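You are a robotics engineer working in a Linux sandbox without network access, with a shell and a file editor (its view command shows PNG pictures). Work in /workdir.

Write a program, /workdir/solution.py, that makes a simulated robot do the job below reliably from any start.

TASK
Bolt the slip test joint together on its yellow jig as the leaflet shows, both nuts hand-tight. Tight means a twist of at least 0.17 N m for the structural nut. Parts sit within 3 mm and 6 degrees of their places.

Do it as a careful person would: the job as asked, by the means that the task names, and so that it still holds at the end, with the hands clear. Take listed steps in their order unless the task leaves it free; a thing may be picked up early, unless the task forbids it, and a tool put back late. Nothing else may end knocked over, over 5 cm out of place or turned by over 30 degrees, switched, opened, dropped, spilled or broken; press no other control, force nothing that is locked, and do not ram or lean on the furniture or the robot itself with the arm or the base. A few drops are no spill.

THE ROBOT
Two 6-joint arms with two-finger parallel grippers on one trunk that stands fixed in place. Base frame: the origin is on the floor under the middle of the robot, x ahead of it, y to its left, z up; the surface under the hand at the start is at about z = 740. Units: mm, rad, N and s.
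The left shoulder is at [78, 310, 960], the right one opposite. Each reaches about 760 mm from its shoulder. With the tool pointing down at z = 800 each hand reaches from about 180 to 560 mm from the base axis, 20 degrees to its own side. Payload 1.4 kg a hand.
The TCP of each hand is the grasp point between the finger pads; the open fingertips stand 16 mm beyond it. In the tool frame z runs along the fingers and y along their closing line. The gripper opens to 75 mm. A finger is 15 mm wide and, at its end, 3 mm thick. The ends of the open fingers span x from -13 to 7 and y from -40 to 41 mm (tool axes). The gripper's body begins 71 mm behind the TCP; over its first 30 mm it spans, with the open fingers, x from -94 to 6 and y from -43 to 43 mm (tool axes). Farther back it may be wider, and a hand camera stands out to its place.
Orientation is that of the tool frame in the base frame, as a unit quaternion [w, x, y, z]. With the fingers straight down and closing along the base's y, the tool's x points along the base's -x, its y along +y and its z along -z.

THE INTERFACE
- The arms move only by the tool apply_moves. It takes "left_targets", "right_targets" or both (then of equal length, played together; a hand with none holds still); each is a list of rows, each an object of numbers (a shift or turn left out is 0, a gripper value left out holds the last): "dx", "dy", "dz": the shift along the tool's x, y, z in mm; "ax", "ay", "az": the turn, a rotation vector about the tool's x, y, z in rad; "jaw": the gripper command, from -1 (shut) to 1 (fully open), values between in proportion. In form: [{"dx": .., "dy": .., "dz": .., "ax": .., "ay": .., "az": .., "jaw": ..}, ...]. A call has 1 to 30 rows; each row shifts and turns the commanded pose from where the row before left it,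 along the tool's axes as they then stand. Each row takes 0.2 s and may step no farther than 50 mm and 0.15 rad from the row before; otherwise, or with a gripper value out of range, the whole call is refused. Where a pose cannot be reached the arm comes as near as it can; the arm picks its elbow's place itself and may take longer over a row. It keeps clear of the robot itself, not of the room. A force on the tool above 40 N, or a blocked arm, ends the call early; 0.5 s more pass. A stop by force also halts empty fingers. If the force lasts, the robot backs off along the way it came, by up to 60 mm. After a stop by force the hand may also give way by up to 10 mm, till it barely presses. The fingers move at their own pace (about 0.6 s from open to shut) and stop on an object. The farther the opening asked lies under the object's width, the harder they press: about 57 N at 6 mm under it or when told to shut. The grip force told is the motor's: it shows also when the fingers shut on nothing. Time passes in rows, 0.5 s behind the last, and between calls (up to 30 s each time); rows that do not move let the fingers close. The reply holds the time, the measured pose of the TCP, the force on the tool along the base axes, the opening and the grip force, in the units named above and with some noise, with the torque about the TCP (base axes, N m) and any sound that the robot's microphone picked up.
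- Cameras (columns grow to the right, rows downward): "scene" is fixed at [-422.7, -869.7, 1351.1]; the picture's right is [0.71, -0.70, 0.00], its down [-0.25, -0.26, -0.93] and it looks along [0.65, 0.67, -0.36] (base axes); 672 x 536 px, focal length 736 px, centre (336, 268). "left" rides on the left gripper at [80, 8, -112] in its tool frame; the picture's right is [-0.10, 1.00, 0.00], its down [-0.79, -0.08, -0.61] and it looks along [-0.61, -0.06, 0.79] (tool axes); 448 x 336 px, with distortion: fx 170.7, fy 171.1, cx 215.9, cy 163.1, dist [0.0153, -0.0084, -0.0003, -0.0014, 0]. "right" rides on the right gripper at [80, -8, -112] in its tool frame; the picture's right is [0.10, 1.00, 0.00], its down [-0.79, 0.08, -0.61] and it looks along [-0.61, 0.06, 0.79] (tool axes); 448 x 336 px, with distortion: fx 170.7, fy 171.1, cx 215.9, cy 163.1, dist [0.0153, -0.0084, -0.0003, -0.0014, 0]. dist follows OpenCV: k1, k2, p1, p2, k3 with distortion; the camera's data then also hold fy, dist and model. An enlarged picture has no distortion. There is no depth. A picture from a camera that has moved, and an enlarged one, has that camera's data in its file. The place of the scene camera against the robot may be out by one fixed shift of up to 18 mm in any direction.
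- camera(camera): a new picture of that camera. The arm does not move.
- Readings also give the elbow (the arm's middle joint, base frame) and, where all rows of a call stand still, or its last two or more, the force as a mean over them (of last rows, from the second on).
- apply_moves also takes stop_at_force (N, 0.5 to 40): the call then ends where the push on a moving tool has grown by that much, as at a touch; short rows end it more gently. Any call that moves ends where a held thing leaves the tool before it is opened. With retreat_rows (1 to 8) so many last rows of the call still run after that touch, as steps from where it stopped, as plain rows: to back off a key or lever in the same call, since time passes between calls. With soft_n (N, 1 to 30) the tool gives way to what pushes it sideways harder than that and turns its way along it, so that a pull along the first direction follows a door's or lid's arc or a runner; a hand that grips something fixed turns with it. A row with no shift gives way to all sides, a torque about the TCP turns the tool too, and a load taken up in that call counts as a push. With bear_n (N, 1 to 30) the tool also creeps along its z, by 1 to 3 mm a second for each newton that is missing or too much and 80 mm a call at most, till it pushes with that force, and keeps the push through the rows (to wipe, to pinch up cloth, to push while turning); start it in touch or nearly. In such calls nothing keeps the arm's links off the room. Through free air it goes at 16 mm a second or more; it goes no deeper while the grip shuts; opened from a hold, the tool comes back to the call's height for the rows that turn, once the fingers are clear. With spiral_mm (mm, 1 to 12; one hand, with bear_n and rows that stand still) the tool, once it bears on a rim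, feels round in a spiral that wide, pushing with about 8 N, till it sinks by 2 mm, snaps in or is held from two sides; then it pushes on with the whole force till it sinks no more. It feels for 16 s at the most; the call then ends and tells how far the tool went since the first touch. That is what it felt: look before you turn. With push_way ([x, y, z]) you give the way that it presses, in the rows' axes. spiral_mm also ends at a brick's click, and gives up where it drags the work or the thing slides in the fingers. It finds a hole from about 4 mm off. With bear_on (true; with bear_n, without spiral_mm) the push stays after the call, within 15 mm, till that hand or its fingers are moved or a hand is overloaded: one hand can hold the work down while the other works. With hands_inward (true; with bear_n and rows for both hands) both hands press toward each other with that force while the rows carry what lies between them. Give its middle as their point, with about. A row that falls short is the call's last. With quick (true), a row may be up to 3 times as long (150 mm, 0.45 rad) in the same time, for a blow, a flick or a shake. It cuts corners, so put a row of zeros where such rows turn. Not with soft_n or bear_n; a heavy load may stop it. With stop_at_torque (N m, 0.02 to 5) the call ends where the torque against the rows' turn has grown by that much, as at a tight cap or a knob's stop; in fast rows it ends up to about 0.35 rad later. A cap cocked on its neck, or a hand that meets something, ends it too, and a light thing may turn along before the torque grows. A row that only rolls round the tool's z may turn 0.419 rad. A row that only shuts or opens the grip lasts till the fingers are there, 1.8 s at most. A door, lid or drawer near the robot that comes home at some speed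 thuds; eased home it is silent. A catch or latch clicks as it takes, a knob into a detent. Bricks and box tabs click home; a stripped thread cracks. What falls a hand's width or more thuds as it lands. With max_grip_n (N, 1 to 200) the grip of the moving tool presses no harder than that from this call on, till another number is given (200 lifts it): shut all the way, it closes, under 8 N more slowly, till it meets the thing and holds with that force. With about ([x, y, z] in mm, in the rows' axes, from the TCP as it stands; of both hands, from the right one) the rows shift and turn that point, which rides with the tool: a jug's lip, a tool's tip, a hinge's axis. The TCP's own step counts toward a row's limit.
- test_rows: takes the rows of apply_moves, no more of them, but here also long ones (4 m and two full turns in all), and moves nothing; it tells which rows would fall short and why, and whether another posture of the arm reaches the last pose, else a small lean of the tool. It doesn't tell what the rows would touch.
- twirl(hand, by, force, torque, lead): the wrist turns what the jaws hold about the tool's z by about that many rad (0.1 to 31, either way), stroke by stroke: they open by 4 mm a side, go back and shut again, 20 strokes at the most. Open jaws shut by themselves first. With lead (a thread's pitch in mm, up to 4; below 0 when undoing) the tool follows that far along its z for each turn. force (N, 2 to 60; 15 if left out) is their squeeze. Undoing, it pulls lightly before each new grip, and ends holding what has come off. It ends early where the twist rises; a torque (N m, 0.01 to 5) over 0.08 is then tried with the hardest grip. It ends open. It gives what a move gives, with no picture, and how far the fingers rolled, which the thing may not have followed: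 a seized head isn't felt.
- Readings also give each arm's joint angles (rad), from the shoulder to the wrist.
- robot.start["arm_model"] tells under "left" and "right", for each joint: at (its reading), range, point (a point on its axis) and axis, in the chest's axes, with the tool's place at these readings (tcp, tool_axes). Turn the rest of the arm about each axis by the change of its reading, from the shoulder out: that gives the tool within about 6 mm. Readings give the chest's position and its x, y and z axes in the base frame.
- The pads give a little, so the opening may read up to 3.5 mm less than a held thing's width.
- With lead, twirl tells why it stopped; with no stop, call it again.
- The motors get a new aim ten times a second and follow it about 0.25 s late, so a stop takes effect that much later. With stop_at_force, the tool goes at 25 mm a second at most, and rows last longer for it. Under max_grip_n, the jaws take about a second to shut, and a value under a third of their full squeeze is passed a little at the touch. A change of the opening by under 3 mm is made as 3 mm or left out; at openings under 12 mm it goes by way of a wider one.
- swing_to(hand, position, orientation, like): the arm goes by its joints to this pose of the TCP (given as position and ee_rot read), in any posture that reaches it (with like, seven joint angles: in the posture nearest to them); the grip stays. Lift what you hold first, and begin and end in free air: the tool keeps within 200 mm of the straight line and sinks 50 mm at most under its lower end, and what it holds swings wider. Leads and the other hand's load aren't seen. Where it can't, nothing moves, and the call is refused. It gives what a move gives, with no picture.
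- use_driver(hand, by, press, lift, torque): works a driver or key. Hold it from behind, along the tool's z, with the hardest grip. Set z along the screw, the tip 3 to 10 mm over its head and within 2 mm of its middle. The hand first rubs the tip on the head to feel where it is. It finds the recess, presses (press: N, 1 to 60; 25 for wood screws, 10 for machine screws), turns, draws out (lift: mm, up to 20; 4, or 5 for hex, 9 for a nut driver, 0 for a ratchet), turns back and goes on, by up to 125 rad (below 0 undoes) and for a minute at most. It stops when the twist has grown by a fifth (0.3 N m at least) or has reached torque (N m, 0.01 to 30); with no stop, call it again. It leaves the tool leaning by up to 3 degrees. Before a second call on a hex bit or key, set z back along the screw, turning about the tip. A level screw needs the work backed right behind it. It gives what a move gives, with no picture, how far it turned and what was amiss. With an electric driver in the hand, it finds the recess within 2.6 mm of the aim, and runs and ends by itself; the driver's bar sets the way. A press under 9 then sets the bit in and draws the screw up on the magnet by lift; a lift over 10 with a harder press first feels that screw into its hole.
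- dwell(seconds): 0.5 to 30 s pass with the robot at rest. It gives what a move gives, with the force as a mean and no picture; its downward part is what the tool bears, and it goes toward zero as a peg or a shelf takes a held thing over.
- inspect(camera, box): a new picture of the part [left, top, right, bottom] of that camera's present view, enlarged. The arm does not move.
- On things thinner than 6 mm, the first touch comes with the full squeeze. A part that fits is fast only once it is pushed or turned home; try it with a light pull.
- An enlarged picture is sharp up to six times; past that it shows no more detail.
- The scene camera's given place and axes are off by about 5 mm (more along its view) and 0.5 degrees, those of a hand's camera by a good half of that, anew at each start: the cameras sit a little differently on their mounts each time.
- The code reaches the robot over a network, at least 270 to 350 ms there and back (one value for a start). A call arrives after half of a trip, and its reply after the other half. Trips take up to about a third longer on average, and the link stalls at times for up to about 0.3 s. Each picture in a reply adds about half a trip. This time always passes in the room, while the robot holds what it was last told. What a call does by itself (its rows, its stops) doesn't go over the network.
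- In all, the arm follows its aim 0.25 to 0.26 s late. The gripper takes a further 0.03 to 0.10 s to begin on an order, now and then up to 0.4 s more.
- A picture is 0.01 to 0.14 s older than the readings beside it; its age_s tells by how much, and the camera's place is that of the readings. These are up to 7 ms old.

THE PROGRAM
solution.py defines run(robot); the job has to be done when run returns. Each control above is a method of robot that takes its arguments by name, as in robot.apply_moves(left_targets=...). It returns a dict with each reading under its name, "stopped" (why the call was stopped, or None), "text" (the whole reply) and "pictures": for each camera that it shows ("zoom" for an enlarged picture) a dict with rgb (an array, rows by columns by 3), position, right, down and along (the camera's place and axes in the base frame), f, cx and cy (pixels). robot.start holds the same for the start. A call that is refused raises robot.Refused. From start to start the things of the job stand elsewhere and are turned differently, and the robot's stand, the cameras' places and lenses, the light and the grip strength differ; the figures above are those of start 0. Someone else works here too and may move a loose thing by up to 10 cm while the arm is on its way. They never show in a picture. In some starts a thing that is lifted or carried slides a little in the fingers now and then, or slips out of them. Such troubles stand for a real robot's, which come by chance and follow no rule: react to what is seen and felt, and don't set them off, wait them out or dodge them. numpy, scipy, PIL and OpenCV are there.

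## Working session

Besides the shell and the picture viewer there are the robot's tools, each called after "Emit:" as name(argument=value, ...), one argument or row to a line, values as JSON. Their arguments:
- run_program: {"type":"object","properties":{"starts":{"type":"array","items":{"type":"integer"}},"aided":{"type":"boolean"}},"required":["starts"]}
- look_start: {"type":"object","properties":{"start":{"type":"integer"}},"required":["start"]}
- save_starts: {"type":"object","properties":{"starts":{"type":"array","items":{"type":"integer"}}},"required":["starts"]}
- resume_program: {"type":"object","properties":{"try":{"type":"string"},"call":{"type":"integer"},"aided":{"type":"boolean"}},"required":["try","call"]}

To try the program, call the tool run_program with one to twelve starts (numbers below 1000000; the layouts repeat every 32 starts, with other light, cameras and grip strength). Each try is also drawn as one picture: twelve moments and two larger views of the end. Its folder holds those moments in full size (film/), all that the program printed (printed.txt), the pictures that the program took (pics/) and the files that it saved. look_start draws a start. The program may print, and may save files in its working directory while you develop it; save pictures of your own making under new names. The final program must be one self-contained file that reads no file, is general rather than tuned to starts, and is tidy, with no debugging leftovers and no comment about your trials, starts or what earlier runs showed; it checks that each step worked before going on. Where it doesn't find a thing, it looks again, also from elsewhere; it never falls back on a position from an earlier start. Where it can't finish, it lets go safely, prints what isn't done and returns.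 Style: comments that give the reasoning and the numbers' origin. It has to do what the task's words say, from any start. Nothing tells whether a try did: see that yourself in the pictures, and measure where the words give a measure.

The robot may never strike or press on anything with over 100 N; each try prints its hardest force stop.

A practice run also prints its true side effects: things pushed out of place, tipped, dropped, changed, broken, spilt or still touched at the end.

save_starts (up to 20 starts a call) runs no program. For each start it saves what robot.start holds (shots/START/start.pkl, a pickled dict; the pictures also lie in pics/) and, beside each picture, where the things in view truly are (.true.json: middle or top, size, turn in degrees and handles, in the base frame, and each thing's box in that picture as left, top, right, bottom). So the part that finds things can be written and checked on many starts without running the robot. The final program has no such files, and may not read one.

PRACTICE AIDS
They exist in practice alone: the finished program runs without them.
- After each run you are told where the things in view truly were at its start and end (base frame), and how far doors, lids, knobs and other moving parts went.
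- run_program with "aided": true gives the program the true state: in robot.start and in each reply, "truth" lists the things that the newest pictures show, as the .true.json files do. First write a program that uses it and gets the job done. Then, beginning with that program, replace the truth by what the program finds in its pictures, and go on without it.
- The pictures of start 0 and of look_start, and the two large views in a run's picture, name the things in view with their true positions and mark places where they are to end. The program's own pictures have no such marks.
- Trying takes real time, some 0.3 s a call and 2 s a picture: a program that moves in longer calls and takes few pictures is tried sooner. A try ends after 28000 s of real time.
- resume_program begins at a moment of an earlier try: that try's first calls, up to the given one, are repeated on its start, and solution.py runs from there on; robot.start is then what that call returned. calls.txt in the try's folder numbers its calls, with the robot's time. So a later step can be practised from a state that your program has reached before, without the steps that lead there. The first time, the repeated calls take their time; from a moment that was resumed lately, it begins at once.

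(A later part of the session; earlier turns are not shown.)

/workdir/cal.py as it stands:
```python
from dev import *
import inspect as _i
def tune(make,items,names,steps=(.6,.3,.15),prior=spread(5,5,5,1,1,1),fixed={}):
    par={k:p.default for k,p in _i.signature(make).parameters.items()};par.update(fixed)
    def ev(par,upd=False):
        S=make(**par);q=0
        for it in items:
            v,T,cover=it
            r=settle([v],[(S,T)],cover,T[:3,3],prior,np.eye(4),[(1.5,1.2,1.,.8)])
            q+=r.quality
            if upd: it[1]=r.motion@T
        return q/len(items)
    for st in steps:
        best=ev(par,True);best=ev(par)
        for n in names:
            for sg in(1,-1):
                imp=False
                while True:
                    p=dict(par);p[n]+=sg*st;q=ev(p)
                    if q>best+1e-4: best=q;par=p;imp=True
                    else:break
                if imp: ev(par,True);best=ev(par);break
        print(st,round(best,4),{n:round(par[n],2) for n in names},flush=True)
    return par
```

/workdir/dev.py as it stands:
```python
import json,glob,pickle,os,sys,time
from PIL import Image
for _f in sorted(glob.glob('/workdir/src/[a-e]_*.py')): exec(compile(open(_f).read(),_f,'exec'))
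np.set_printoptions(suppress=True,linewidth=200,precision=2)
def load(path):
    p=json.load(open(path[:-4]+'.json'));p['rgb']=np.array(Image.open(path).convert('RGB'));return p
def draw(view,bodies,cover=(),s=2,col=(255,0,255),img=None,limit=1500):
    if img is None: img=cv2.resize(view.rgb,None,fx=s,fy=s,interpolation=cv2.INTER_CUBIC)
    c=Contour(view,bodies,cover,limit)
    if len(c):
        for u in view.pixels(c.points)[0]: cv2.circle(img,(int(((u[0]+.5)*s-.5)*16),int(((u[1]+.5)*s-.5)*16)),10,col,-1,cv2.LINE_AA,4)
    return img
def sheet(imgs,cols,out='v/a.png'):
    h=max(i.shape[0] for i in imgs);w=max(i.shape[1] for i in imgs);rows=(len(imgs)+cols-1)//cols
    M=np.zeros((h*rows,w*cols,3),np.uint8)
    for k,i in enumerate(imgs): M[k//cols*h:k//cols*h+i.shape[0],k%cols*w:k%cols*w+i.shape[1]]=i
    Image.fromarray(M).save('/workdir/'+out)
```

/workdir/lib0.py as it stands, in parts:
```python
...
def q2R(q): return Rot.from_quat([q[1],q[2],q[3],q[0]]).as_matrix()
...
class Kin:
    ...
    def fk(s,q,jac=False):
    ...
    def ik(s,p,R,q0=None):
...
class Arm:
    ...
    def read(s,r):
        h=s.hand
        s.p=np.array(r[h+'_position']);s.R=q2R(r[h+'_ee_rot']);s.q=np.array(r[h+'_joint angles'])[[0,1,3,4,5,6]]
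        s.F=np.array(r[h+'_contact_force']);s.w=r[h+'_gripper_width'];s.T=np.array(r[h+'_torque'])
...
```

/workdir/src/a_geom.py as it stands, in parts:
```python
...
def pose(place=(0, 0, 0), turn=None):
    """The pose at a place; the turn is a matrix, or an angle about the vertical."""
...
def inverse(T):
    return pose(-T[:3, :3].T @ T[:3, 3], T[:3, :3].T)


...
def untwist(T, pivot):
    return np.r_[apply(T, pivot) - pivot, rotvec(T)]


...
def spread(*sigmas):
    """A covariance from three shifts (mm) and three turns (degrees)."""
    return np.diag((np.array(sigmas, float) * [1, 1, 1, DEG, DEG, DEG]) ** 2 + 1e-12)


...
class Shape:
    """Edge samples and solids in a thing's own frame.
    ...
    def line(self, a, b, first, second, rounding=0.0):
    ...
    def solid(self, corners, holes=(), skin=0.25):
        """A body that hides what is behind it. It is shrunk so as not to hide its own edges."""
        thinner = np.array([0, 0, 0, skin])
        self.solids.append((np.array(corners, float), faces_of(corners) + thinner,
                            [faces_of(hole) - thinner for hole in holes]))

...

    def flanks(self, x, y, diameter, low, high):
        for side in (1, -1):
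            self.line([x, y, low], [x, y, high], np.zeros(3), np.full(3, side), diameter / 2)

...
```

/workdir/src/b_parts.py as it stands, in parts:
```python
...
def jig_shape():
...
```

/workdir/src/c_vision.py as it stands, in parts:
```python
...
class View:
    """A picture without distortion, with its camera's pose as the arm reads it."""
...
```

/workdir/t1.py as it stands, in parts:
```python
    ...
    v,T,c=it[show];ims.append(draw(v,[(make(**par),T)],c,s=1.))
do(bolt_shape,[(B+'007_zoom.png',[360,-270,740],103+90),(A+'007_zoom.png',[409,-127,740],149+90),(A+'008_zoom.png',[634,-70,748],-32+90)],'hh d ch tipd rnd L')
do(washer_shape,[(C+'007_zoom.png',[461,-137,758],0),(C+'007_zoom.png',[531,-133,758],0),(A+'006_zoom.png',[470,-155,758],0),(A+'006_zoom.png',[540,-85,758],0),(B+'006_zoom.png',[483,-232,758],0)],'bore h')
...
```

View /workdir/v/a.png

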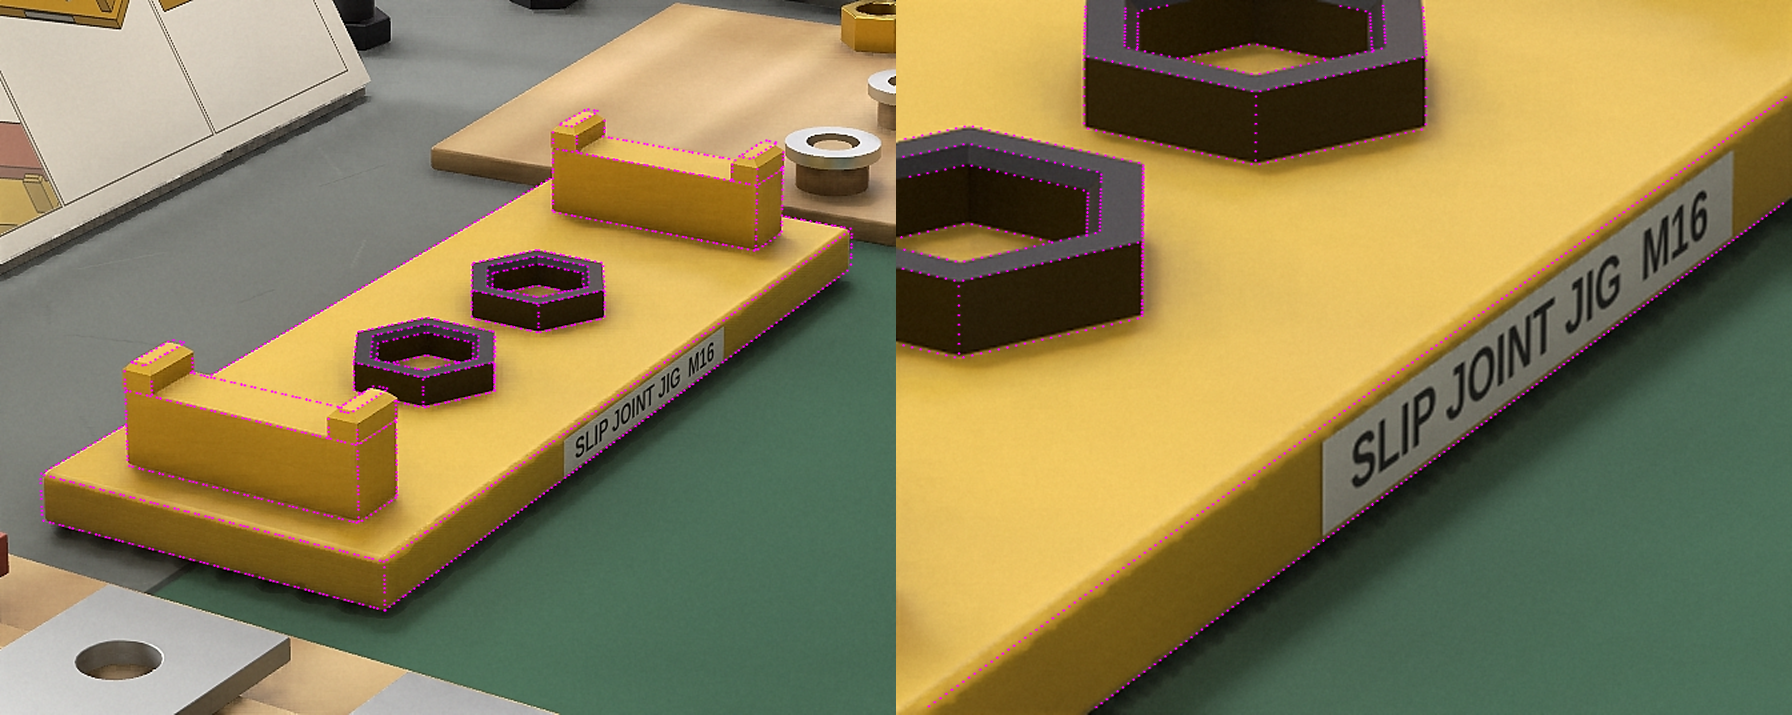

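```bash
cd /workdir; ls runs/005_start23/pics | tr '\n' ' '; sed -i "s/,(A+'008_zoom.png',\[634,-70,748\],-32+90)//" t1.py; time python3 t1.py | cut -c1-120
```

```text
000_left.json 000_left.png 000_right.json 000_right.png 000_scene.json 000_scene.png 002_zoom.json 002_zoom.png 003_zoom.json 003_zoom.png 004_zoom.json 004_zoom.png 005_zoom.json 005_zoom.png 006_zoom.json 006_zoom.png 007_zoom.json 007_zoom.png 009_zoom.json 009_zoom.png runs/005_start0/pics/007_zoom.png 0.71 571
runs/005_start23/pics/007_zoom.png 0.76 488
0.4 0.7575 {'hh': 10.0, 'd': 16.0, 'ch': 1.9, 'tipd': 12.6, 'rnd': 0.9, 'L': 55.6}
0.2 0.7781 {'hh': 10.0, 'd': 15.8, 'ch': 2.1, 'tipd': 12.6, 'rnd': 1.1, 'L': 55.2}
0.1 0.7822 {'hh': 10.0, 'd': 15.8, 'ch': 2.0, 'tipd': 12.7, 'rnd': 1.2, 'L': 55.2}
runs/003_start1/pics/007_zoom.png 0.87 259
runs/003_start1/pics/007_zoom.png 0.88 249
runs/005_start23/pics/006_zoom.png 0.8 278
runs/005_start23/pics/006_zoom.png 0.79 273
runs/005_start0/pics/006_zoom.png 0.88 199
0.4 0.8592 {'bore': 16.6, 'h': 4.0}
0.2 0.8592 {'bore': 16.6, 'h': 4.0}
0.1 0.8615 {'bore': 16.6, 'h': 4.1}
runs/003_start1/pics/007_zoom.png 0.86 238
runs/003_start1/pics/007_zoom.png 0.86 232
runs/005_start23/pics/006_zoom.png 0.68 263
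0.4 0.8011 {'h': 13.0, 'bore': 16.8, 'rnd': 0.5}
0.2 0.8048 {'h': 13.0, 'bore': 16.8, 'rnd': 0.7}
0.1 0.8095 {'h': 13.1, 'bore': 16.8, 'rnd': 0.7}
runs/005_start23/pics/004_zoom.png 0.88 699
runs/005_start23/pics/004_zoom.png 0.86 699
runs/003_start1/pics/008_zoom.png 0.89 426
0.4 0.8534 {'W': 50.0, 'h': 6.0, 'bore': 18.6, 'at': 30.0}
0.2 0.8685 {'W': 50.2, 'h': 5.8, 'bore': 18.4, 'at': 30.2}
0.1 0.879 {'W': 50.2, 'h': 5.8, 'bore': 18.5, 'at': 30.1}
runs/005_start23/pics/005_zoom.png 0.94 695
runs/003_start1/pics/008_zoom.png 0.93 348
runs/003_start1/pics/008_zoom.png 0.92 341
0.4 0.9187 {'W': 50.0, 'h': 10.0, 'bore': 18.2, 'at': 32.0}
0.2 0.9304 {'W': 50.0, 'h': 9.8, 'bore': 18.4, 'at': 32.0}
0.1 0.9324 {'W': 50.1, 'h': 9.8, 'bore': 18.4, 'at': 32.0}
runs/003_start1/pics/008_zoom.png 0.62 354
runs/005_start23/pics/004_zoom.png 0.57 297
runs/005_start23/pics/005_zoom.png 0.63 252
0.4 0.6443 {'h': 7.2, 'rnd': 0.6, 'at': 36.0, 'rw': 10.0, 'rl': 279.2}
0.2 0.6443 {'h': 7.2, 'rnd': 0.6, 'at': 36.0, 'rw': 10.0, 'rl': 279.2}
0.1 0.6471 {'h': 7.1, 'rnd': 0.7, 'at': 36.0, 'rw': 9.9, 'rl': 279.1}
runs/003_start1/pics/007_zoom.png 0.54 601
runs/005_start0/pics/006_zoom.png 0.54 653
0.4 0.6362 {'h': 7.6, 'rnd': 1.4, 'd': 22.6}
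0.2 0.6474 {'h': 7.6, 'rnd': 1.2, 'd': 22.8}
0.1 0.6521 {'h': 7.5, 'rnd': 1.1, 'd': 22.7}
real	0m23.882s
user	0m23.642s
sys	0m0.440s
```

View /workdir/v/a.png

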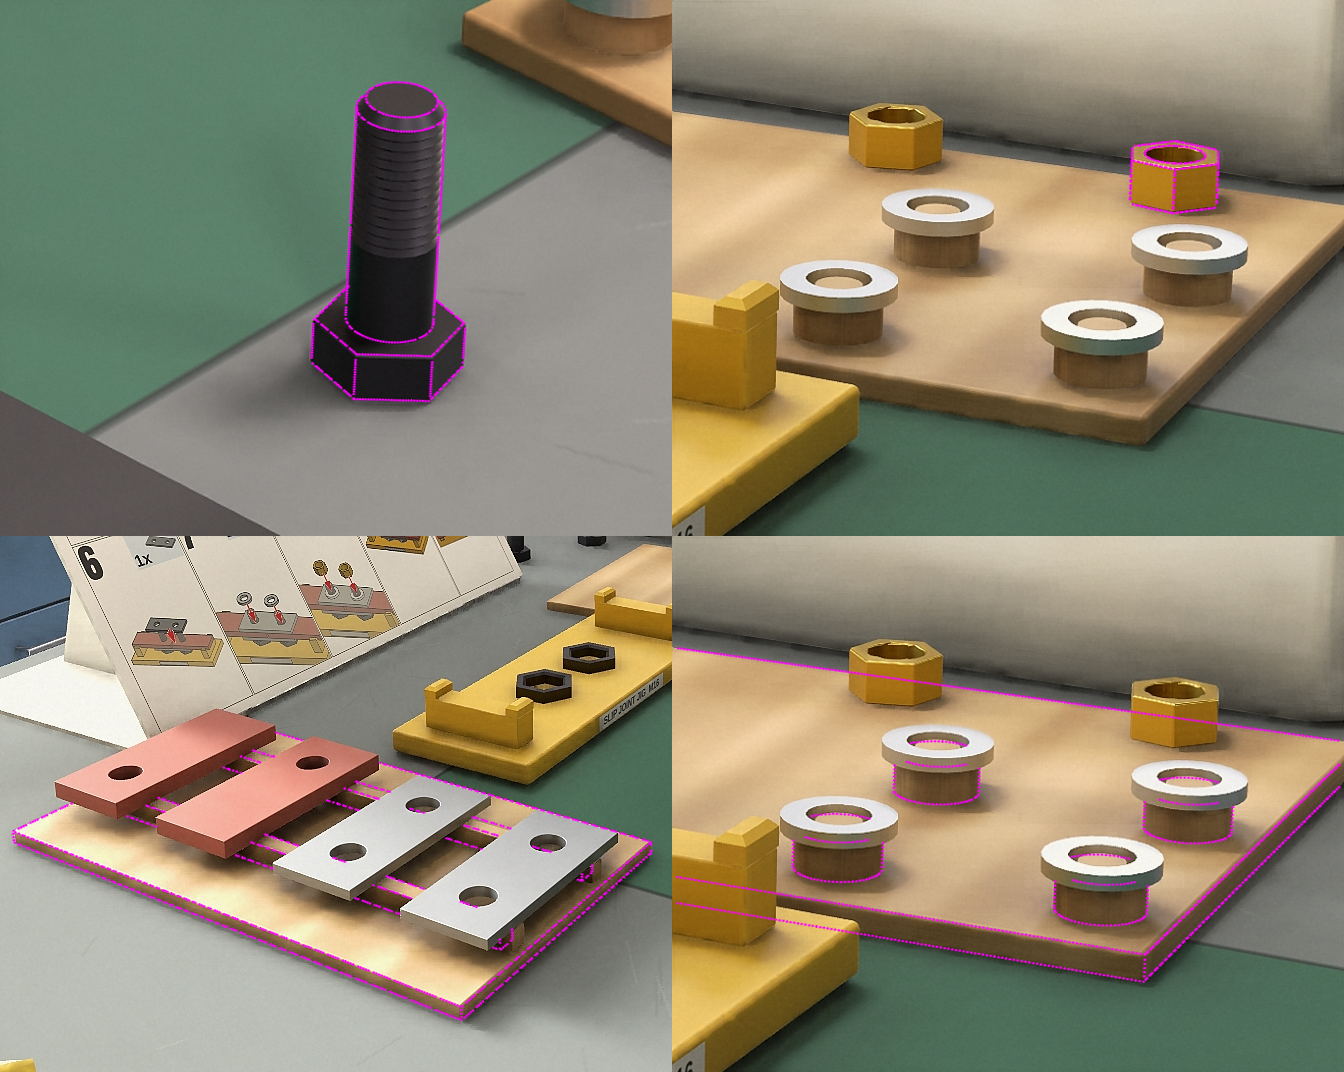

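```bash
cd /workdir; python3 - <<'E'
import re
s=open('src/a_geom.py').read()
s=s.replace('''    def flanks(self''','''    def ridge(self, points, faces, rounding):
        """A chain of edges; faces gives for each of them a third point on either face."""
        for a, b, (c, d) in zip(points, points[1:], faces):
            normals = [np.cross(b - a, own - a) for own in (c, d)]
            normals = [-n * np.sign(n @ (other - a)) for n, other in zip(normals, (d, c))]
            self.line(a, b, *normals, rounding)

    def flanks(self''')
open('src/a_geom.py','w').write(s)
E
cat > t1.py <<'E'
from cal import *
def finger_shape(w=75.,xf=6.5,xf1=6.5,xf2=6.5,b0=-3.,b1=-14.,b2=-32.,t0=3.,t1=7.,t2=20.,z1=-6.,rnd=1.):
    shape=Shape(.5)
    for side in(1,-1):
        L=[np.array([[f,side*w/2,z],[f,side*(w/2+t),z],[b,side*(w/2+t),z],[b,side*w/2,z]]) for z,f,b,t in[(16,xf,b0,t0),(z1,xf1,b1,t1),(-35,xf2,b2,t2)]]
        L=np.array(L)
        for k in range(4):
            shape.ridge(L[:,k],[(L[i,k-1],L[i,(k+1)%4]) for i in range(2)],rnd)
            shape.ridge(L[0,[k-1,k]],[(L[1,k],L[0,(k+1)%4])],rnd)
        for i in range(2): shape.solid(np.vstack(L[i:i+2]),skin=.25+rnd/2)
    return shape
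def tool_of(v,hand):
    s=1 if hand=='left' else -1
    ax=np.array([[-.10*s,1,0],[-.79,-.08*s,-.61],[-.61,-.06*s,.79]]).T
    return v.camera@inverse(pose([80,8*s,-112],Rotation.from_matrix(ax).as_matrix()))
if __name__=='__main__':
    items=[]
    S=finger_shape()
    for s in(4,13):
        P=f'runs/006_start{s}/pics/'
        N=sorted(os.path.basename(f)[:3] for f in glob.glob(P+'*zoom.png'))
        print(N)
        for hand,ns in(('right',N[5:10]),('left',N[16:21])):
            v0=View(load(P+ns[0]+'_zoom.png'));T=tool_of(v0,hand)
            for n in ns:
                if n in(ns[1],ns[2]):continue
                v=View(load(P+n+'_zoom.png'))
                pr=spread(3,3,3,.3,.3,.3) if n==ns[0] else spread(10,10,10,1.5,1.5,1.5)
                r=fit([v],[(S,T)],[],T[:3,3],pr)
                print(s,n,round(r.quality,2),r.count,T[:3,:3].T@untwist(r.motion,T[:3,3])[:3])
                items.append([v,r.motion@T,[]])
    par=tune(finger_shape,items,'xf1 xf2 b0 b1 b2 t0 t1 t2 z1 rnd'.split(),steps=(1.,.5,.25),prior=spread(3,3,3,.3,.3,.3))
    sheet([draw(v,[(finger_shape(**par),T)],s=672/v.size[0]) for v,T,_ in [items[i] for i in(0,2,3,5)]],2)
E
time python3 t1.py
```

```text
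['007', '013', '029', '032', '043', '046', '047', '048', '049', '050', '052', '055', '063', '068', '084', '088', '099', '101', '102', '104', '105', '106', '108', '111', '117']
4 046 0.36 393 [-1.32 -2.91  2.63]
4 049 0.49 410 [ 12.83  11.9  -11.02]
4 050 0.4 674 [ 6.45 -2.59 -5.48]
4 099 0.56 146 [-0.53 -4.28 -6.36]
4 104 0.0 0 [0. 0. 0.]
4 105 0.19 351 [ -4.43 -14.21 -29.75]
['007', '013', '029', '032', '043', '046', '047', '048', '049', '050', '053', '055', '063', '068', '084', '088', '099', '101', '102', '104', '105', '106', '108', '111', '117']
13 046 0.38 384 [6.18 0.28 4.69]
13 049 0.52 396 [11.68  1.01  5.26]
13 050 0.41 662 [ 12.9   4.6 -11. ]
13 099 0.55 139 [-3.09 -1.96 -4.  ]
13 104 0.0 0 [0. 0. 0.]
13 105 0.18 284 [ 23.58  21.77 -14.3 ]
1.0 0.3163 {'xf1': 6.5, 'xf2': 6.5, 'b0': -4.0, 'b1': -14.0, 'b2': -32.0, 't0': 3.0, 't1': 7.0, 't2': 19.0, 'z1': -6.0, 'rnd': 1.0}
0.5 0.3193 {'xf1': 6.5, 'xf2': 6.5, 'b0': -4.0, 'b1': -13.5, 'b2': -32.5, 't0': 3.0, 't1': 7.0, 't2': 19.0, 'z1': -6.5, 'rnd': 1.0}
0.25 0.3286 {'xf1': 6.5, 'xf2': 6.25, 'b0': -3.5, 'b1': -13.75, 'b2': -32.0, 't0': 3.25, 't1': 7.0, 't2': 19.0, 'z1': -6.5, 'rnd': 1.0}
real	0m16.671s
user	0m16.454s
sys	0m0.363s
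```

```bash
cd /workdir; cat > t2.py <<'E'
from t1 import *
S=finger_shape()
P='runs/006_start4/pics/'
ims=[]
for hand,n0,ns in(('right','046',['046','050']),('left','101',['101','106'])):
    v0=View(load(P+n0+'_zoom.png'));T=tool_of(v0,hand)
    for n in ns:
        v=View(load(P+n+'_zoom.png'))
        pr=spread(3,3,3,.3,.3,.3) if n==ns[0] else spread(10,10,10,1.5,1.5,1.5)
        r=fit([v],[(S,T)],[],T[:3,3],pr)
        v.rgb=np.uint8(255*(v.rgb/255.)**.6)
        ims.append(draw(v,[(S,r.motion@T)],s=800/v.size[0],limit=500))
sheet(ims,2)
E
python3 t2.py
```

```text
(no output)
```

View /workdir/v/a.png

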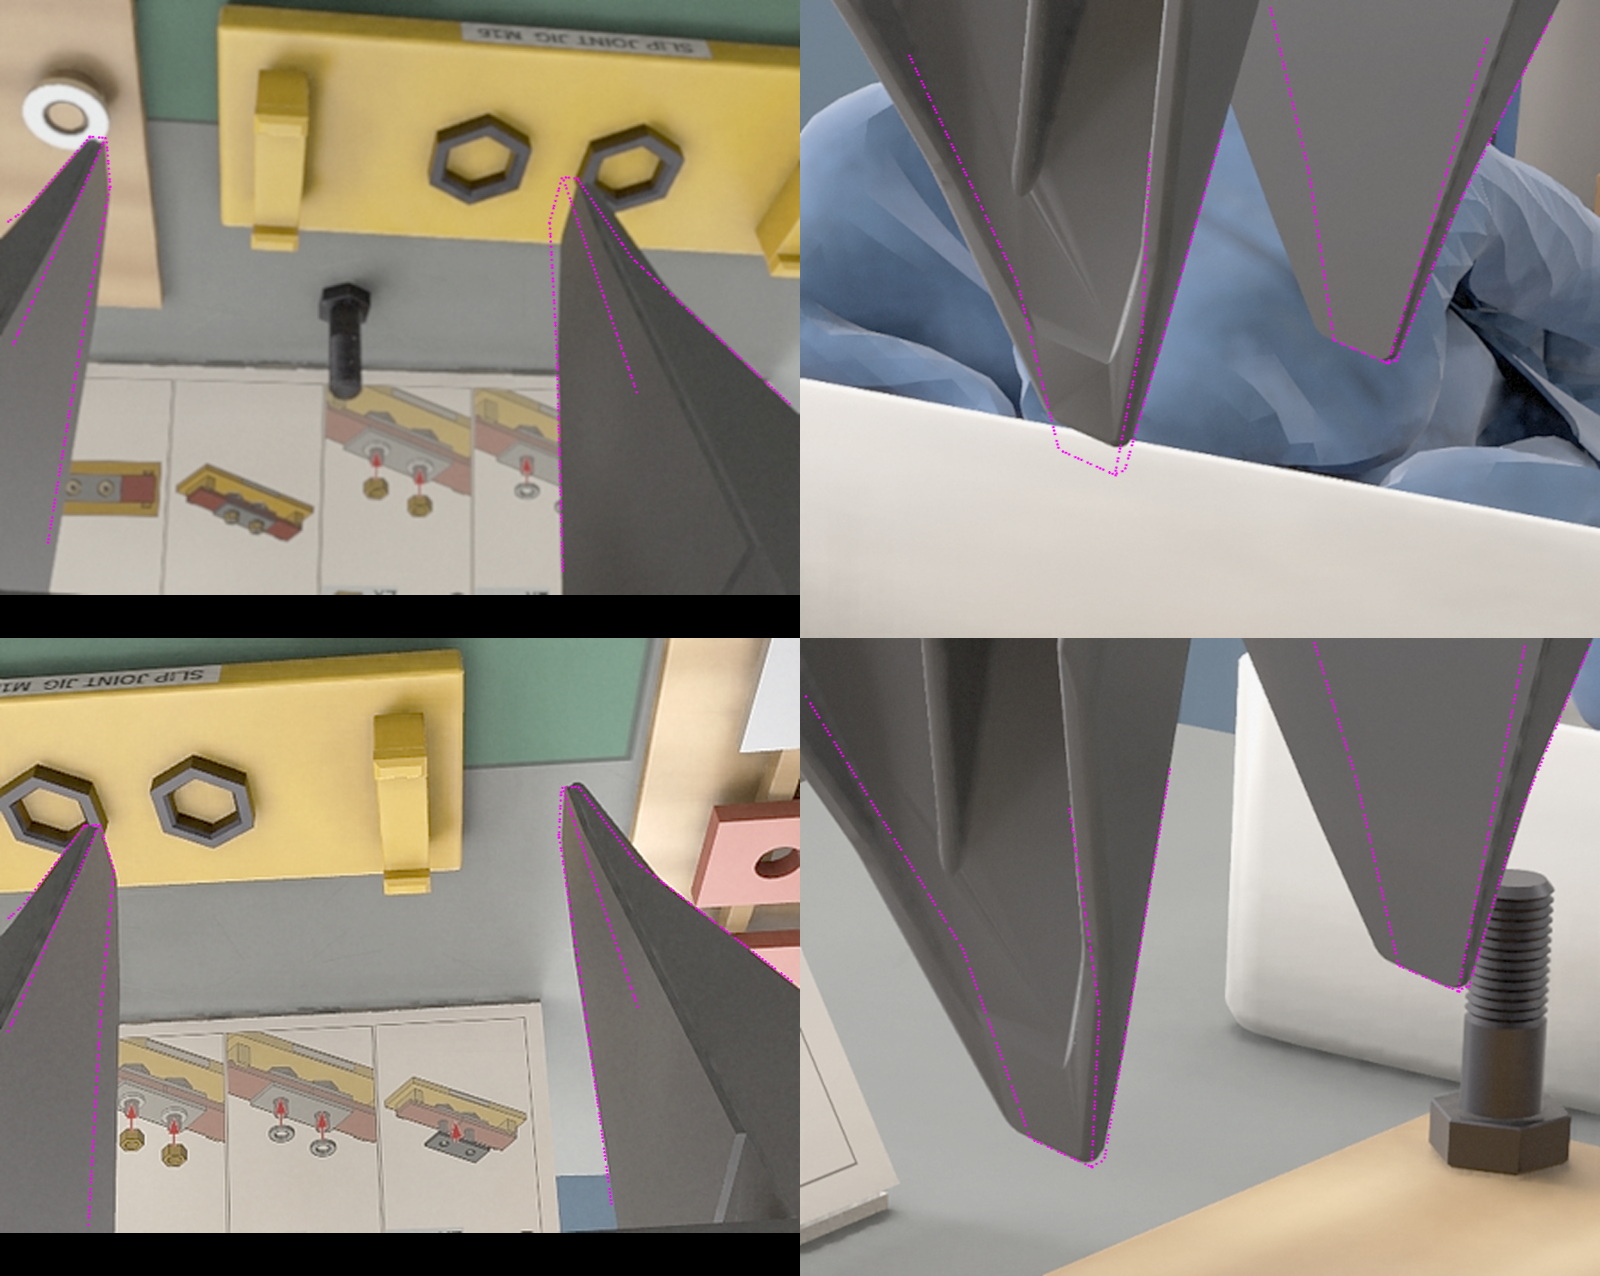

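```bash
cd /workdir
cat > t3.py <<'E'
from dev import *
import lib0
from t1 import tool_of
J=jig_shape()
out=[]
for s,jy in((4,0),(13,0),(1,50)):
    st=pickle.load(open(f'shots/{s}/start.pkl','rb'))
    for hand in('right','left'):
        K=lib0.Kin(st,hand)
        v=View(st['pictures'][hand]);mount=inverse(pose(st[hand+'_position'],lib0.q2R(st[hand+'_ee_rot'])))@v.camera
        q=None
        for f in sorted(glob.glob(f'runs/006_start{s}/pics/*_{hand}.png')):
            v=View(load(f));T=pose([550,jy,740]);tool=v.camera@inverse(mount)
            r=fit([v],[(J,T)],[],tool[:3,3],spread(8,8,8,2.5,2.5,2.5))
            q,e=K.ik(tool[:3,3],tool[:3,:3],q)
            E=untwist(inverse(r.motion),tool[:3,3])
            Jq=K.fk(q,True)[2]
            sd=np.sqrt(np.diag(r.covariance))
            print(s,hand[0],f[-13:-10] if hand=='right' else f[-12:-9],'%.2f %3d'%(r.quality,r.count),q.round(1),(E/[1,1,1,DEG,DEG,DEG]).round(1),'dq',(np.linalg.solve(Jq,E)/DEG).round(1))
            out.append(dict(s=s,hand=hand,q=q,E=E,cov=r.covariance,quality=r.quality,tool=tool,f=f))
pickle.dump(out,open('err.pkl','wb'))
E
python3 t3.py | grep -v '^1 ' | sed 's/  */ /g'
```

```text
4 r 000 0.66 310 [-0.5 0.1 1.6 1.5 1.6 -0.5] [ 0.9 -2.4 1.1 -0.2 -2.3 0. ] dq [-0.9 -1.4 0.9 -1.5 -1. -0.9]
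4 r 004 0.56 383 [0.3 0.4 1.4 1.3 1.6 0.3] [ 0. 6.3 2.6 1.3 -1.4 0.2] dq [ 0.5 -1.3 1. -1.4 -0.9 0.4]
4 r 006 0.68 509 [0.6 0.9 0.8 1.3 1.6 0. ] [-3.5 6.2 -1. 2.3 -1. 0.5] dq [ 0.4 -3.1 5.7 -4.7 -1.3 0. ]
4 r 010 0.71 649 [0.6 0.9 1. 0.9 1.6 0. ] [-2.5 4.3 0.1 2.1 -1.4 0.6] dq [ 0.2 -2.9 5.6 -5. -1.1 0. ]
4 r 012 0.73 625 [0.6 0.9 1.1 0.5 1.6 0. ] [-3.7 5.7 4.3 1.5 -1.2 0.6] dq [ 0.5 -2.1 3.6 -3.3 -0.6 0.2]
4 r 015 0.74 561 [0.6 0.7 1.6 0. 1.6 0. ] [-4.6 4.4 6.1 1.2 -1.2 0.8] dq [ 0.5 -1.6 2.4 -2.5 -0.5 0.1]
4 r 018 0.76 345 [ 0.4 0.9 1.2 0.4 0.9 -0.7] [-5.7 4. 5.9 1.3 -1.3 0.6] dq [ 0.4 -2.4 3.9 -3.4 -0.7 0.3]
4 r 020 0.74 572 [ 0.5 0.7 1.6 -0. 1.6 -0. ] [-5.2 4.9 6.1 1.2 -1.2 0.8] dq [ 0.6 -1.6 2.4 -2.5 -0.4 0.1]
4 r 023 0.65 595 [0.7 0.9 1.2 0.4 2.2 0.7] [-1.5 3.7 3.5 2. -0.6 0.9] dq [ 0. -1.7 2.6 -2.7 -1.5 -0.1]
4 r 025 0.73 590 [ 0.5 0.7 1.6 -0. 1.6 0. ] [-5.8 5.9 6.1 1.2 -1.3 0.9] dq [ 0.7 -1.6 2.5 -2.6 -0.4 0.2]
4 r 027 0.74 627 [0.5 0.9 1.1 0.5 1.6 0. ] [-4.3 6.4 4.4 1.4 -1.3 0.7] dq [ 0.6 -2.1 3.5 -3.3 -0.5 0.2]
4 r 031 0.75 488 [ 0.5 0.9 1. 0.9 1. -1. ] [-4.5 5.2 4.2 1.4 -1. 0.5] dq [ 0.5 -2.5 4.1 -3.3 -0.8 0.3]
4 r 035 0.72 539 [ 0.6 1. 0.7 1.2 1.4 -0.9] [-3.8 6.3 1.5 1.8 -0.3 0.5] dq [ 0.4 -2.3 4.2 -3.1 -1.3 0.1]
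4 r 037 0.68 637 [ 0.6 1. 0.8 1.2 1.6 -0. ] [-2.9 4.4 -0.9 2.3 -1.2 0.5] dq [ 0.2 -4.3 8.4 -6.4 -1.3 -0.1]
4 r 040 0.67 633 [0.5 1.2 0.5 1.5 1.6 1. ] [-3.5 3.9 -2.2 1.8 -1.4 0.3] dq [ 0.3 -9.5 19.3 -11.9 -0.9 -0. ]
4 r 042 0.64 673 [0.4 1. 1. 1.2 1.2 1.6] [-1.2 2.1 1.2 1.6 -1.2 0.4] dq [-0. -1.8 3.6 -3.3 -1.1 -0.4]
4 l 000 0.53 329 [0.5 0.3 1.6 1.3 1.6 0.5] [-1.8 -3.6 1.7 -1.6 -0.5 0.6] dq [ 0.1 -1.2 1.1 -1.2 -1.1 0.6]
4 l 059 0.60 381 [0.3 0.4 1.4 1.3 1.6 0.3] [-1. -1.2 3.7 -1.5 -1. 0.4] dq [-0.4 -1.6 1.2 -1. -1.2 0.1]
4 l 062 0.73 505 [0.6 0.9 0.8 1.3 1.6 0. ] [-0.7 -1.3 -1.9 -1.8 -0.7 0. ] dq [-0.2 -2.8 5.4 -4.2 -1. -0.1]
4 l 065 0.79 649 [ 0.5 0.9 1. 0.9 1.6 -0. ] [ 0.6 2.7 -1. -1.8 -1. -0.3] dq [-0.7 -2.7 5.3 -4.5 -1.3 -0.6]
4 l 067 0.81 626 [0.5 0.9 1.1 0.5 1.6 0. ] [ 0.3 3.6 1.6 -1.4 -0.9 -0.7] dq [-0.7 -2. 4. -3.5 -1.4 -0.6]
4 l 071 0.81 630 [ 0.5 0.7 1.6 -0. 1.6 0. ] [-1.1 3.4 2.4 -0.8 -0.9 -0.7] dq [-0.5 -1.3 2.5 -2.4 -1. -0.6]
4 l 073 0.74 597 [0.7 0.9 1.2 0.4 2.2 0.7] [-1. 3.7 -1.2 -1.3 0. -0.7] dq [-0.6 -1.7 3.5 -2.9 -1.6 -0.6]
4 l 076 0.80 628 [ 0.5 0.7 1.6 -0. 1.6 0. ] [-1.6 2.9 2.2 -0.8 -0.9 -0.8] dq [-0.4 -1.3 2.5 -2.5 -1.1 -0.6]
4 l 078 0.85 371 [ 0.4 0.9 1.2 0.4 0.9 -0.7] [ 0.3 1.4 4.6 -1.4 -0.9 -0.6] dq [-0.5 -1.1 1.7 -1.7 -1.4 -0.5]
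4 l 081 0.81 631 [ 0.6 0.7 1.6 0. 1.6 -0. ] [-1.1 3.6 2.3 -0.9 -0.9 -0.8] dq [-0.6 -1.3 2.6 -2.6 -1.2 -0.7]
4 l 083 0.80 625 [ 0.5 0.9 1.1 0.5 1.6 -0. ] [-0.2 2.7 1.5 -1.4 -0.9 -0.7] dq [-0.5 -2. 3.9 -3.4 -1.3 -0.6]
4 l 087 0.83 466 [ 0.5 0.9 1. 0.9 1.1 -1. ] [ 1.2 -1. 2.7 -1.8 -1.1 -0.3] dq [-0.3 -1.6 3. -3. -1.2 -0.3]
4 l 090 0.84 534 [ 0.6 1.1 0.7 1.2 1.4 -0.9] [ 2.2 -1.8 0.3 -2.1 -0.3 -0.2] dq [-0.5 -1.4 2.7 -2.5 -1.7 -0.5]
4 l 093 0.76 625 [ 0.6 1. 0.8 1.2 1.6 -0. ] [ 0.8 1.5 -2.4 -1.9 -0.7 -0.1] dq [-0.6 -3.1 6.3 -4.9 -1.2 -0.5]
4 l 095 0.72 642 [0.5 1.2 0.5 1.5 1.6 1. ] [-3.4 0.7 -1.1 -1.7 -0.7 0.1] dq [ -0.3 -8.6 17.2 -10.1 -1.1 -0.2]
4 l 098 0.69 672 [0.4 1. 1. 1.2 1.2 1.6] [-2.3 1.1 2.9 -1.7 -0. -0. ] dq [-0.5 -1.5 2.8 -1.8 -1.6 -0.5]
4 l 116 0.70 590 [ 0.5 0.4 1.6 1. 1.3 -1. ] [ 2.8 -0.7 1.5 -2. -0.7 0.5] dq [-0.7 -1. 1.2 -1.8 -1.3 -0. ]
13 r 000 0.61 336 [-0.6 0.1 1.8 1.2 1.6 -0.6] [ 1.3 -1.7 -0.7 -0.5 1.3 1.4] dq [ 0.7 1.1 -0.8 0.5 1.1 -0.7]
13 r 004 0.50 403 [0.3 0.4 1.4 1.3 1.6 0.3] [ 4.9 1.8 -3.3 -2.1 0.3 1.6] dq [ 1.1 2.2 -2.3 1. 2. -0.5]
13 r 006 0.66 531 [0.6 0.9 0.8 1.3 1.6 0. ] [ 6.4 2.7 -11.1 -2.1 -0.2 1.9] dq [ 0.5 4.1 -4.9 1.9 1.6 -1.5]
13 r 010 0.70 651 [0.5 0.9 1. 0.9 1.6 0. ] [ 7.4 1.5 -10.8 -2.1 -0.5 1.5] dq [ 0.4 3.3 -3.6 1. 1.6 -1.7]
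13 r 012 0.72 626 [0.5 0.9 1.1 0.5 1.6 0. ] [ 8.1 3.1 -8. -2.7 -0.4 0.7] dq [ 0.5 3.8 -5.6 2.8 2. -1.6]
13 r 015 0.76 640 [0.5 0.7 1.6 0. 1.6 0. ] [ 8.8 3. -6.6 -2.8 -0.3 0.2] dq [ 0.5 3. -4.4 2.6 1.9 -1.8]
13 r 018 0.78 414 [ 0.4 0.9 1.2 0.4 0.9 -0.7] [ 3.4 10.3 -6.3 -2.2 -0.5 0.5] dq [ 1.5 2.7 -4.4 2.5 2.4 -0.6]
13 r 020 0.76 642 [ 0.5 0.7 1.6 -0. 1.6 -0. ] [ 8.3 4. -6.7 -2.8 -0.2 0.4] dq [ 0.6 3. -4.5 2.7 1.8 -1.8]
13 r 023 0.72 598 [0.7 0.9 1.2 0.4 2.2 0.7] [ 9.3 -5.3 -4.2 -3. 0.3 0.7] dq [-0.6 2.5 -3.4 1.3 0.9 -2.9]
13 r 025 0.76 640 [ 0.5 0.7 1.6 -0. 1.6 0. ] [ 7.8 4.1 -6.8 -2.8 -0.3 0.3] dq [ 0.6 2.9 -4.2 2.5 1.9 -1.8]
13 r 027 0.74 631 [0.5 0.9 1.1 0.5 1.6 0. ] [ 7.1 4.9 -7.7 -2.8 -0.5 0.8] dq [ 0.8 3.8 -5.5 2.7 2.1 -1.6]
13 r 031 0.73 492 [ 0.4 0.9 1. 0.9 1.1 -1. ] [ 1.2 9.8 -7.6 -2.2 -0.5 1.1] dq [ 1.6 2.9 -4.3 2.1 2.2 -0.3]
13 r 035 0.74 564 [ 0.6 1. 0.7 1.2 1.4 -1. ] [ 2.4 6.8 -9.1 -1.8 -0. 1.7] dq [ 1. 4.6 -6.7 3.3 1.4 -1. ]
13 r 037 0.67 645 [ 0.6 1. 0.8 1.2 1.6 -0. ] [ 7.6 1. -11.3 -2.1 -0.5 1.5] dq [ 0.3 4.2 -5.4 2. 1.7 -1.5]
13 r 040 0.71 648 [0.5 1.2 0.5 1.5 1.6 1. ] [ 4.3 -3.6 -12.6 -2.3 -0.1 1.8] dq [ 0.2 5. -7.3 3.2 2. -1.6]
13 r 042 0.67 671 [0.4 1. 1. 1.2 1.2 1.6] [ -1. -3.1 -14.6 -1.7 0.4 1.9] dq [ 0.1 2.4 -1.7 1. 1.4 -2. ]
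13 l 000 0.44 311 [0.5 0.2 1.6 1.4 1.6 0.5] [-0.6 -3.2 4.3 -0.8 -1.2 -1.9] dq [ 0.7 -0.9 -0.2 -0.4 -0.2 -1.2]
13 l 059 0.53 378 [0.3 0.4 1.4 1.3 1.6 0.3] [-1.5 -3.3 6. -0.5 -1.2 -1.6] dq [ 0.7 -1.3 0.3 -0.2 -0.1 -0.9]
13 l 062 0.62 505 [ 0.6 0.9 0.8 1.3 1.6 -0. ] [-2.5 -3.6 1.7 -0.4 -0.9 -1.5] dq [ 0.7 -1.5 2.2 -1.7 0.2 -0.8]
13 l 065 0.67 643 [ 0.5 0.9 1. 0.9 1.6 -0. ] [-2.9 0.9 -0.1 -0.2 -1.7 -1.8] dq [ 0.3 -2.9 5.5 -4.1 0.1 -1.7]
13 l 067 0.72 624 [0.5 0.9 1.1 0.5 1.6 0. ] [-4.2 0.7 2. 0.5 -1.9 -1.5] dq [ 0.4 -2.6 4.7 -3.5 0.5 -1.7]
13 l 071 0.69 634 [ 0.5 0.7 1.6 -0. 1.6 0. ] [-4.6 1.8 1.3 1. -1.9 -1.2] dq [ 0.4 -1.5 3.1 -2.7 0.6 -2. ]
13 l 073 0.63 593 [0.7 0.9 1.2 0.4 2.2 0.7] [-5.8 -1.1 -0.2 0.9 -0.5 -1.4] dq [ 0.6 -1.5 3.2 -2.5 0.3 -1.6]
13 l 076 0.68 635 [ 0.5 0.7 1.6 -0. 1.6 0. ] [-6. 0. 1.1 1.1 -1.9 -1.4] dq [ 0.7 -1.6 3.2 -2.7 0.8 -2. ]
13 l 078 0.76 408 [ 0.4 0.9 1.2 0.4 0.9 -0.7] [-0.3 1.7 1.7 0.2 -2.3 -1.4] dq [-0. -1.2 2.1 -1.6 0.1 -2.2]
13 l 081 0.69 633 [ 0.5 0.7 1.6 -0. 1.6 -0. ] [-5. 1.7 1.4 1.1 -1.9 -1.3] dq [ 0.4 -1.6 3.2 -2.6 0.6 -2. ]
13 l 083 0.72 626 [ 0.5 0.9 1.1 0.5 1.6 -0. ] [-4.4 0.8 1.6 0.5 -1.8 -1.5] dq [ 0.4 -2.5 4.8 -3.5 0.5 -1.7]
13 l 087 0.73 464 [ 0.4 0.9 1. 0.9 1. -1. ] [ 0.2 -0.1 1.5 -0.1 -2.3 -1.7] dq [ 0.2 -1.9 3.2 -2.5 0.3 -1.9]
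13 l 090 0.78 530 [ 0.6 1. 0.7 1.2 1.3 -1. ] [ 1.1 -1.1 1.4 -0.6 -1.3 -1.9] dq [ 0.1 -1.9 3.3 -2.4 -0.1 -1.9]
13 l 093 0.65 620 [ 0.6 1. 0.8 1.2 1.6 -0. ] [-2.2 0.2 -0.2 -0.4 -1.4 -1.6] dq [ 0.3 -3.5 6.7 -4.6 0.2 -1.4]
13 l 095 0.63 626 [0.5 1.2 0.5 1.5 1.6 1. ] [-6.1 -3.8 0.6 -0.3 -1.3 -1.7] dq [ 0.9 -7.4 14.3 -8.3 0.4 -0.8]
13 l 098 0.65 674 [0.4 1. 0.9 1.2 1.2 1.6] [-2.7 -3.8 4.4 -0.6 -1.1 -1.7] dq [ 0.5 -0.9 0.8 -0.7 -0.2 -1.3]
13 l 116 0.58 563 [ 0.5 0.4 1.6 1. 1.4 -1. ] [ 3.3 -0.1 4.6 -0.2 -1.5 -1. ] dq [ 0. -0.8 0.1 -0.5 0.4 -1.1]
```

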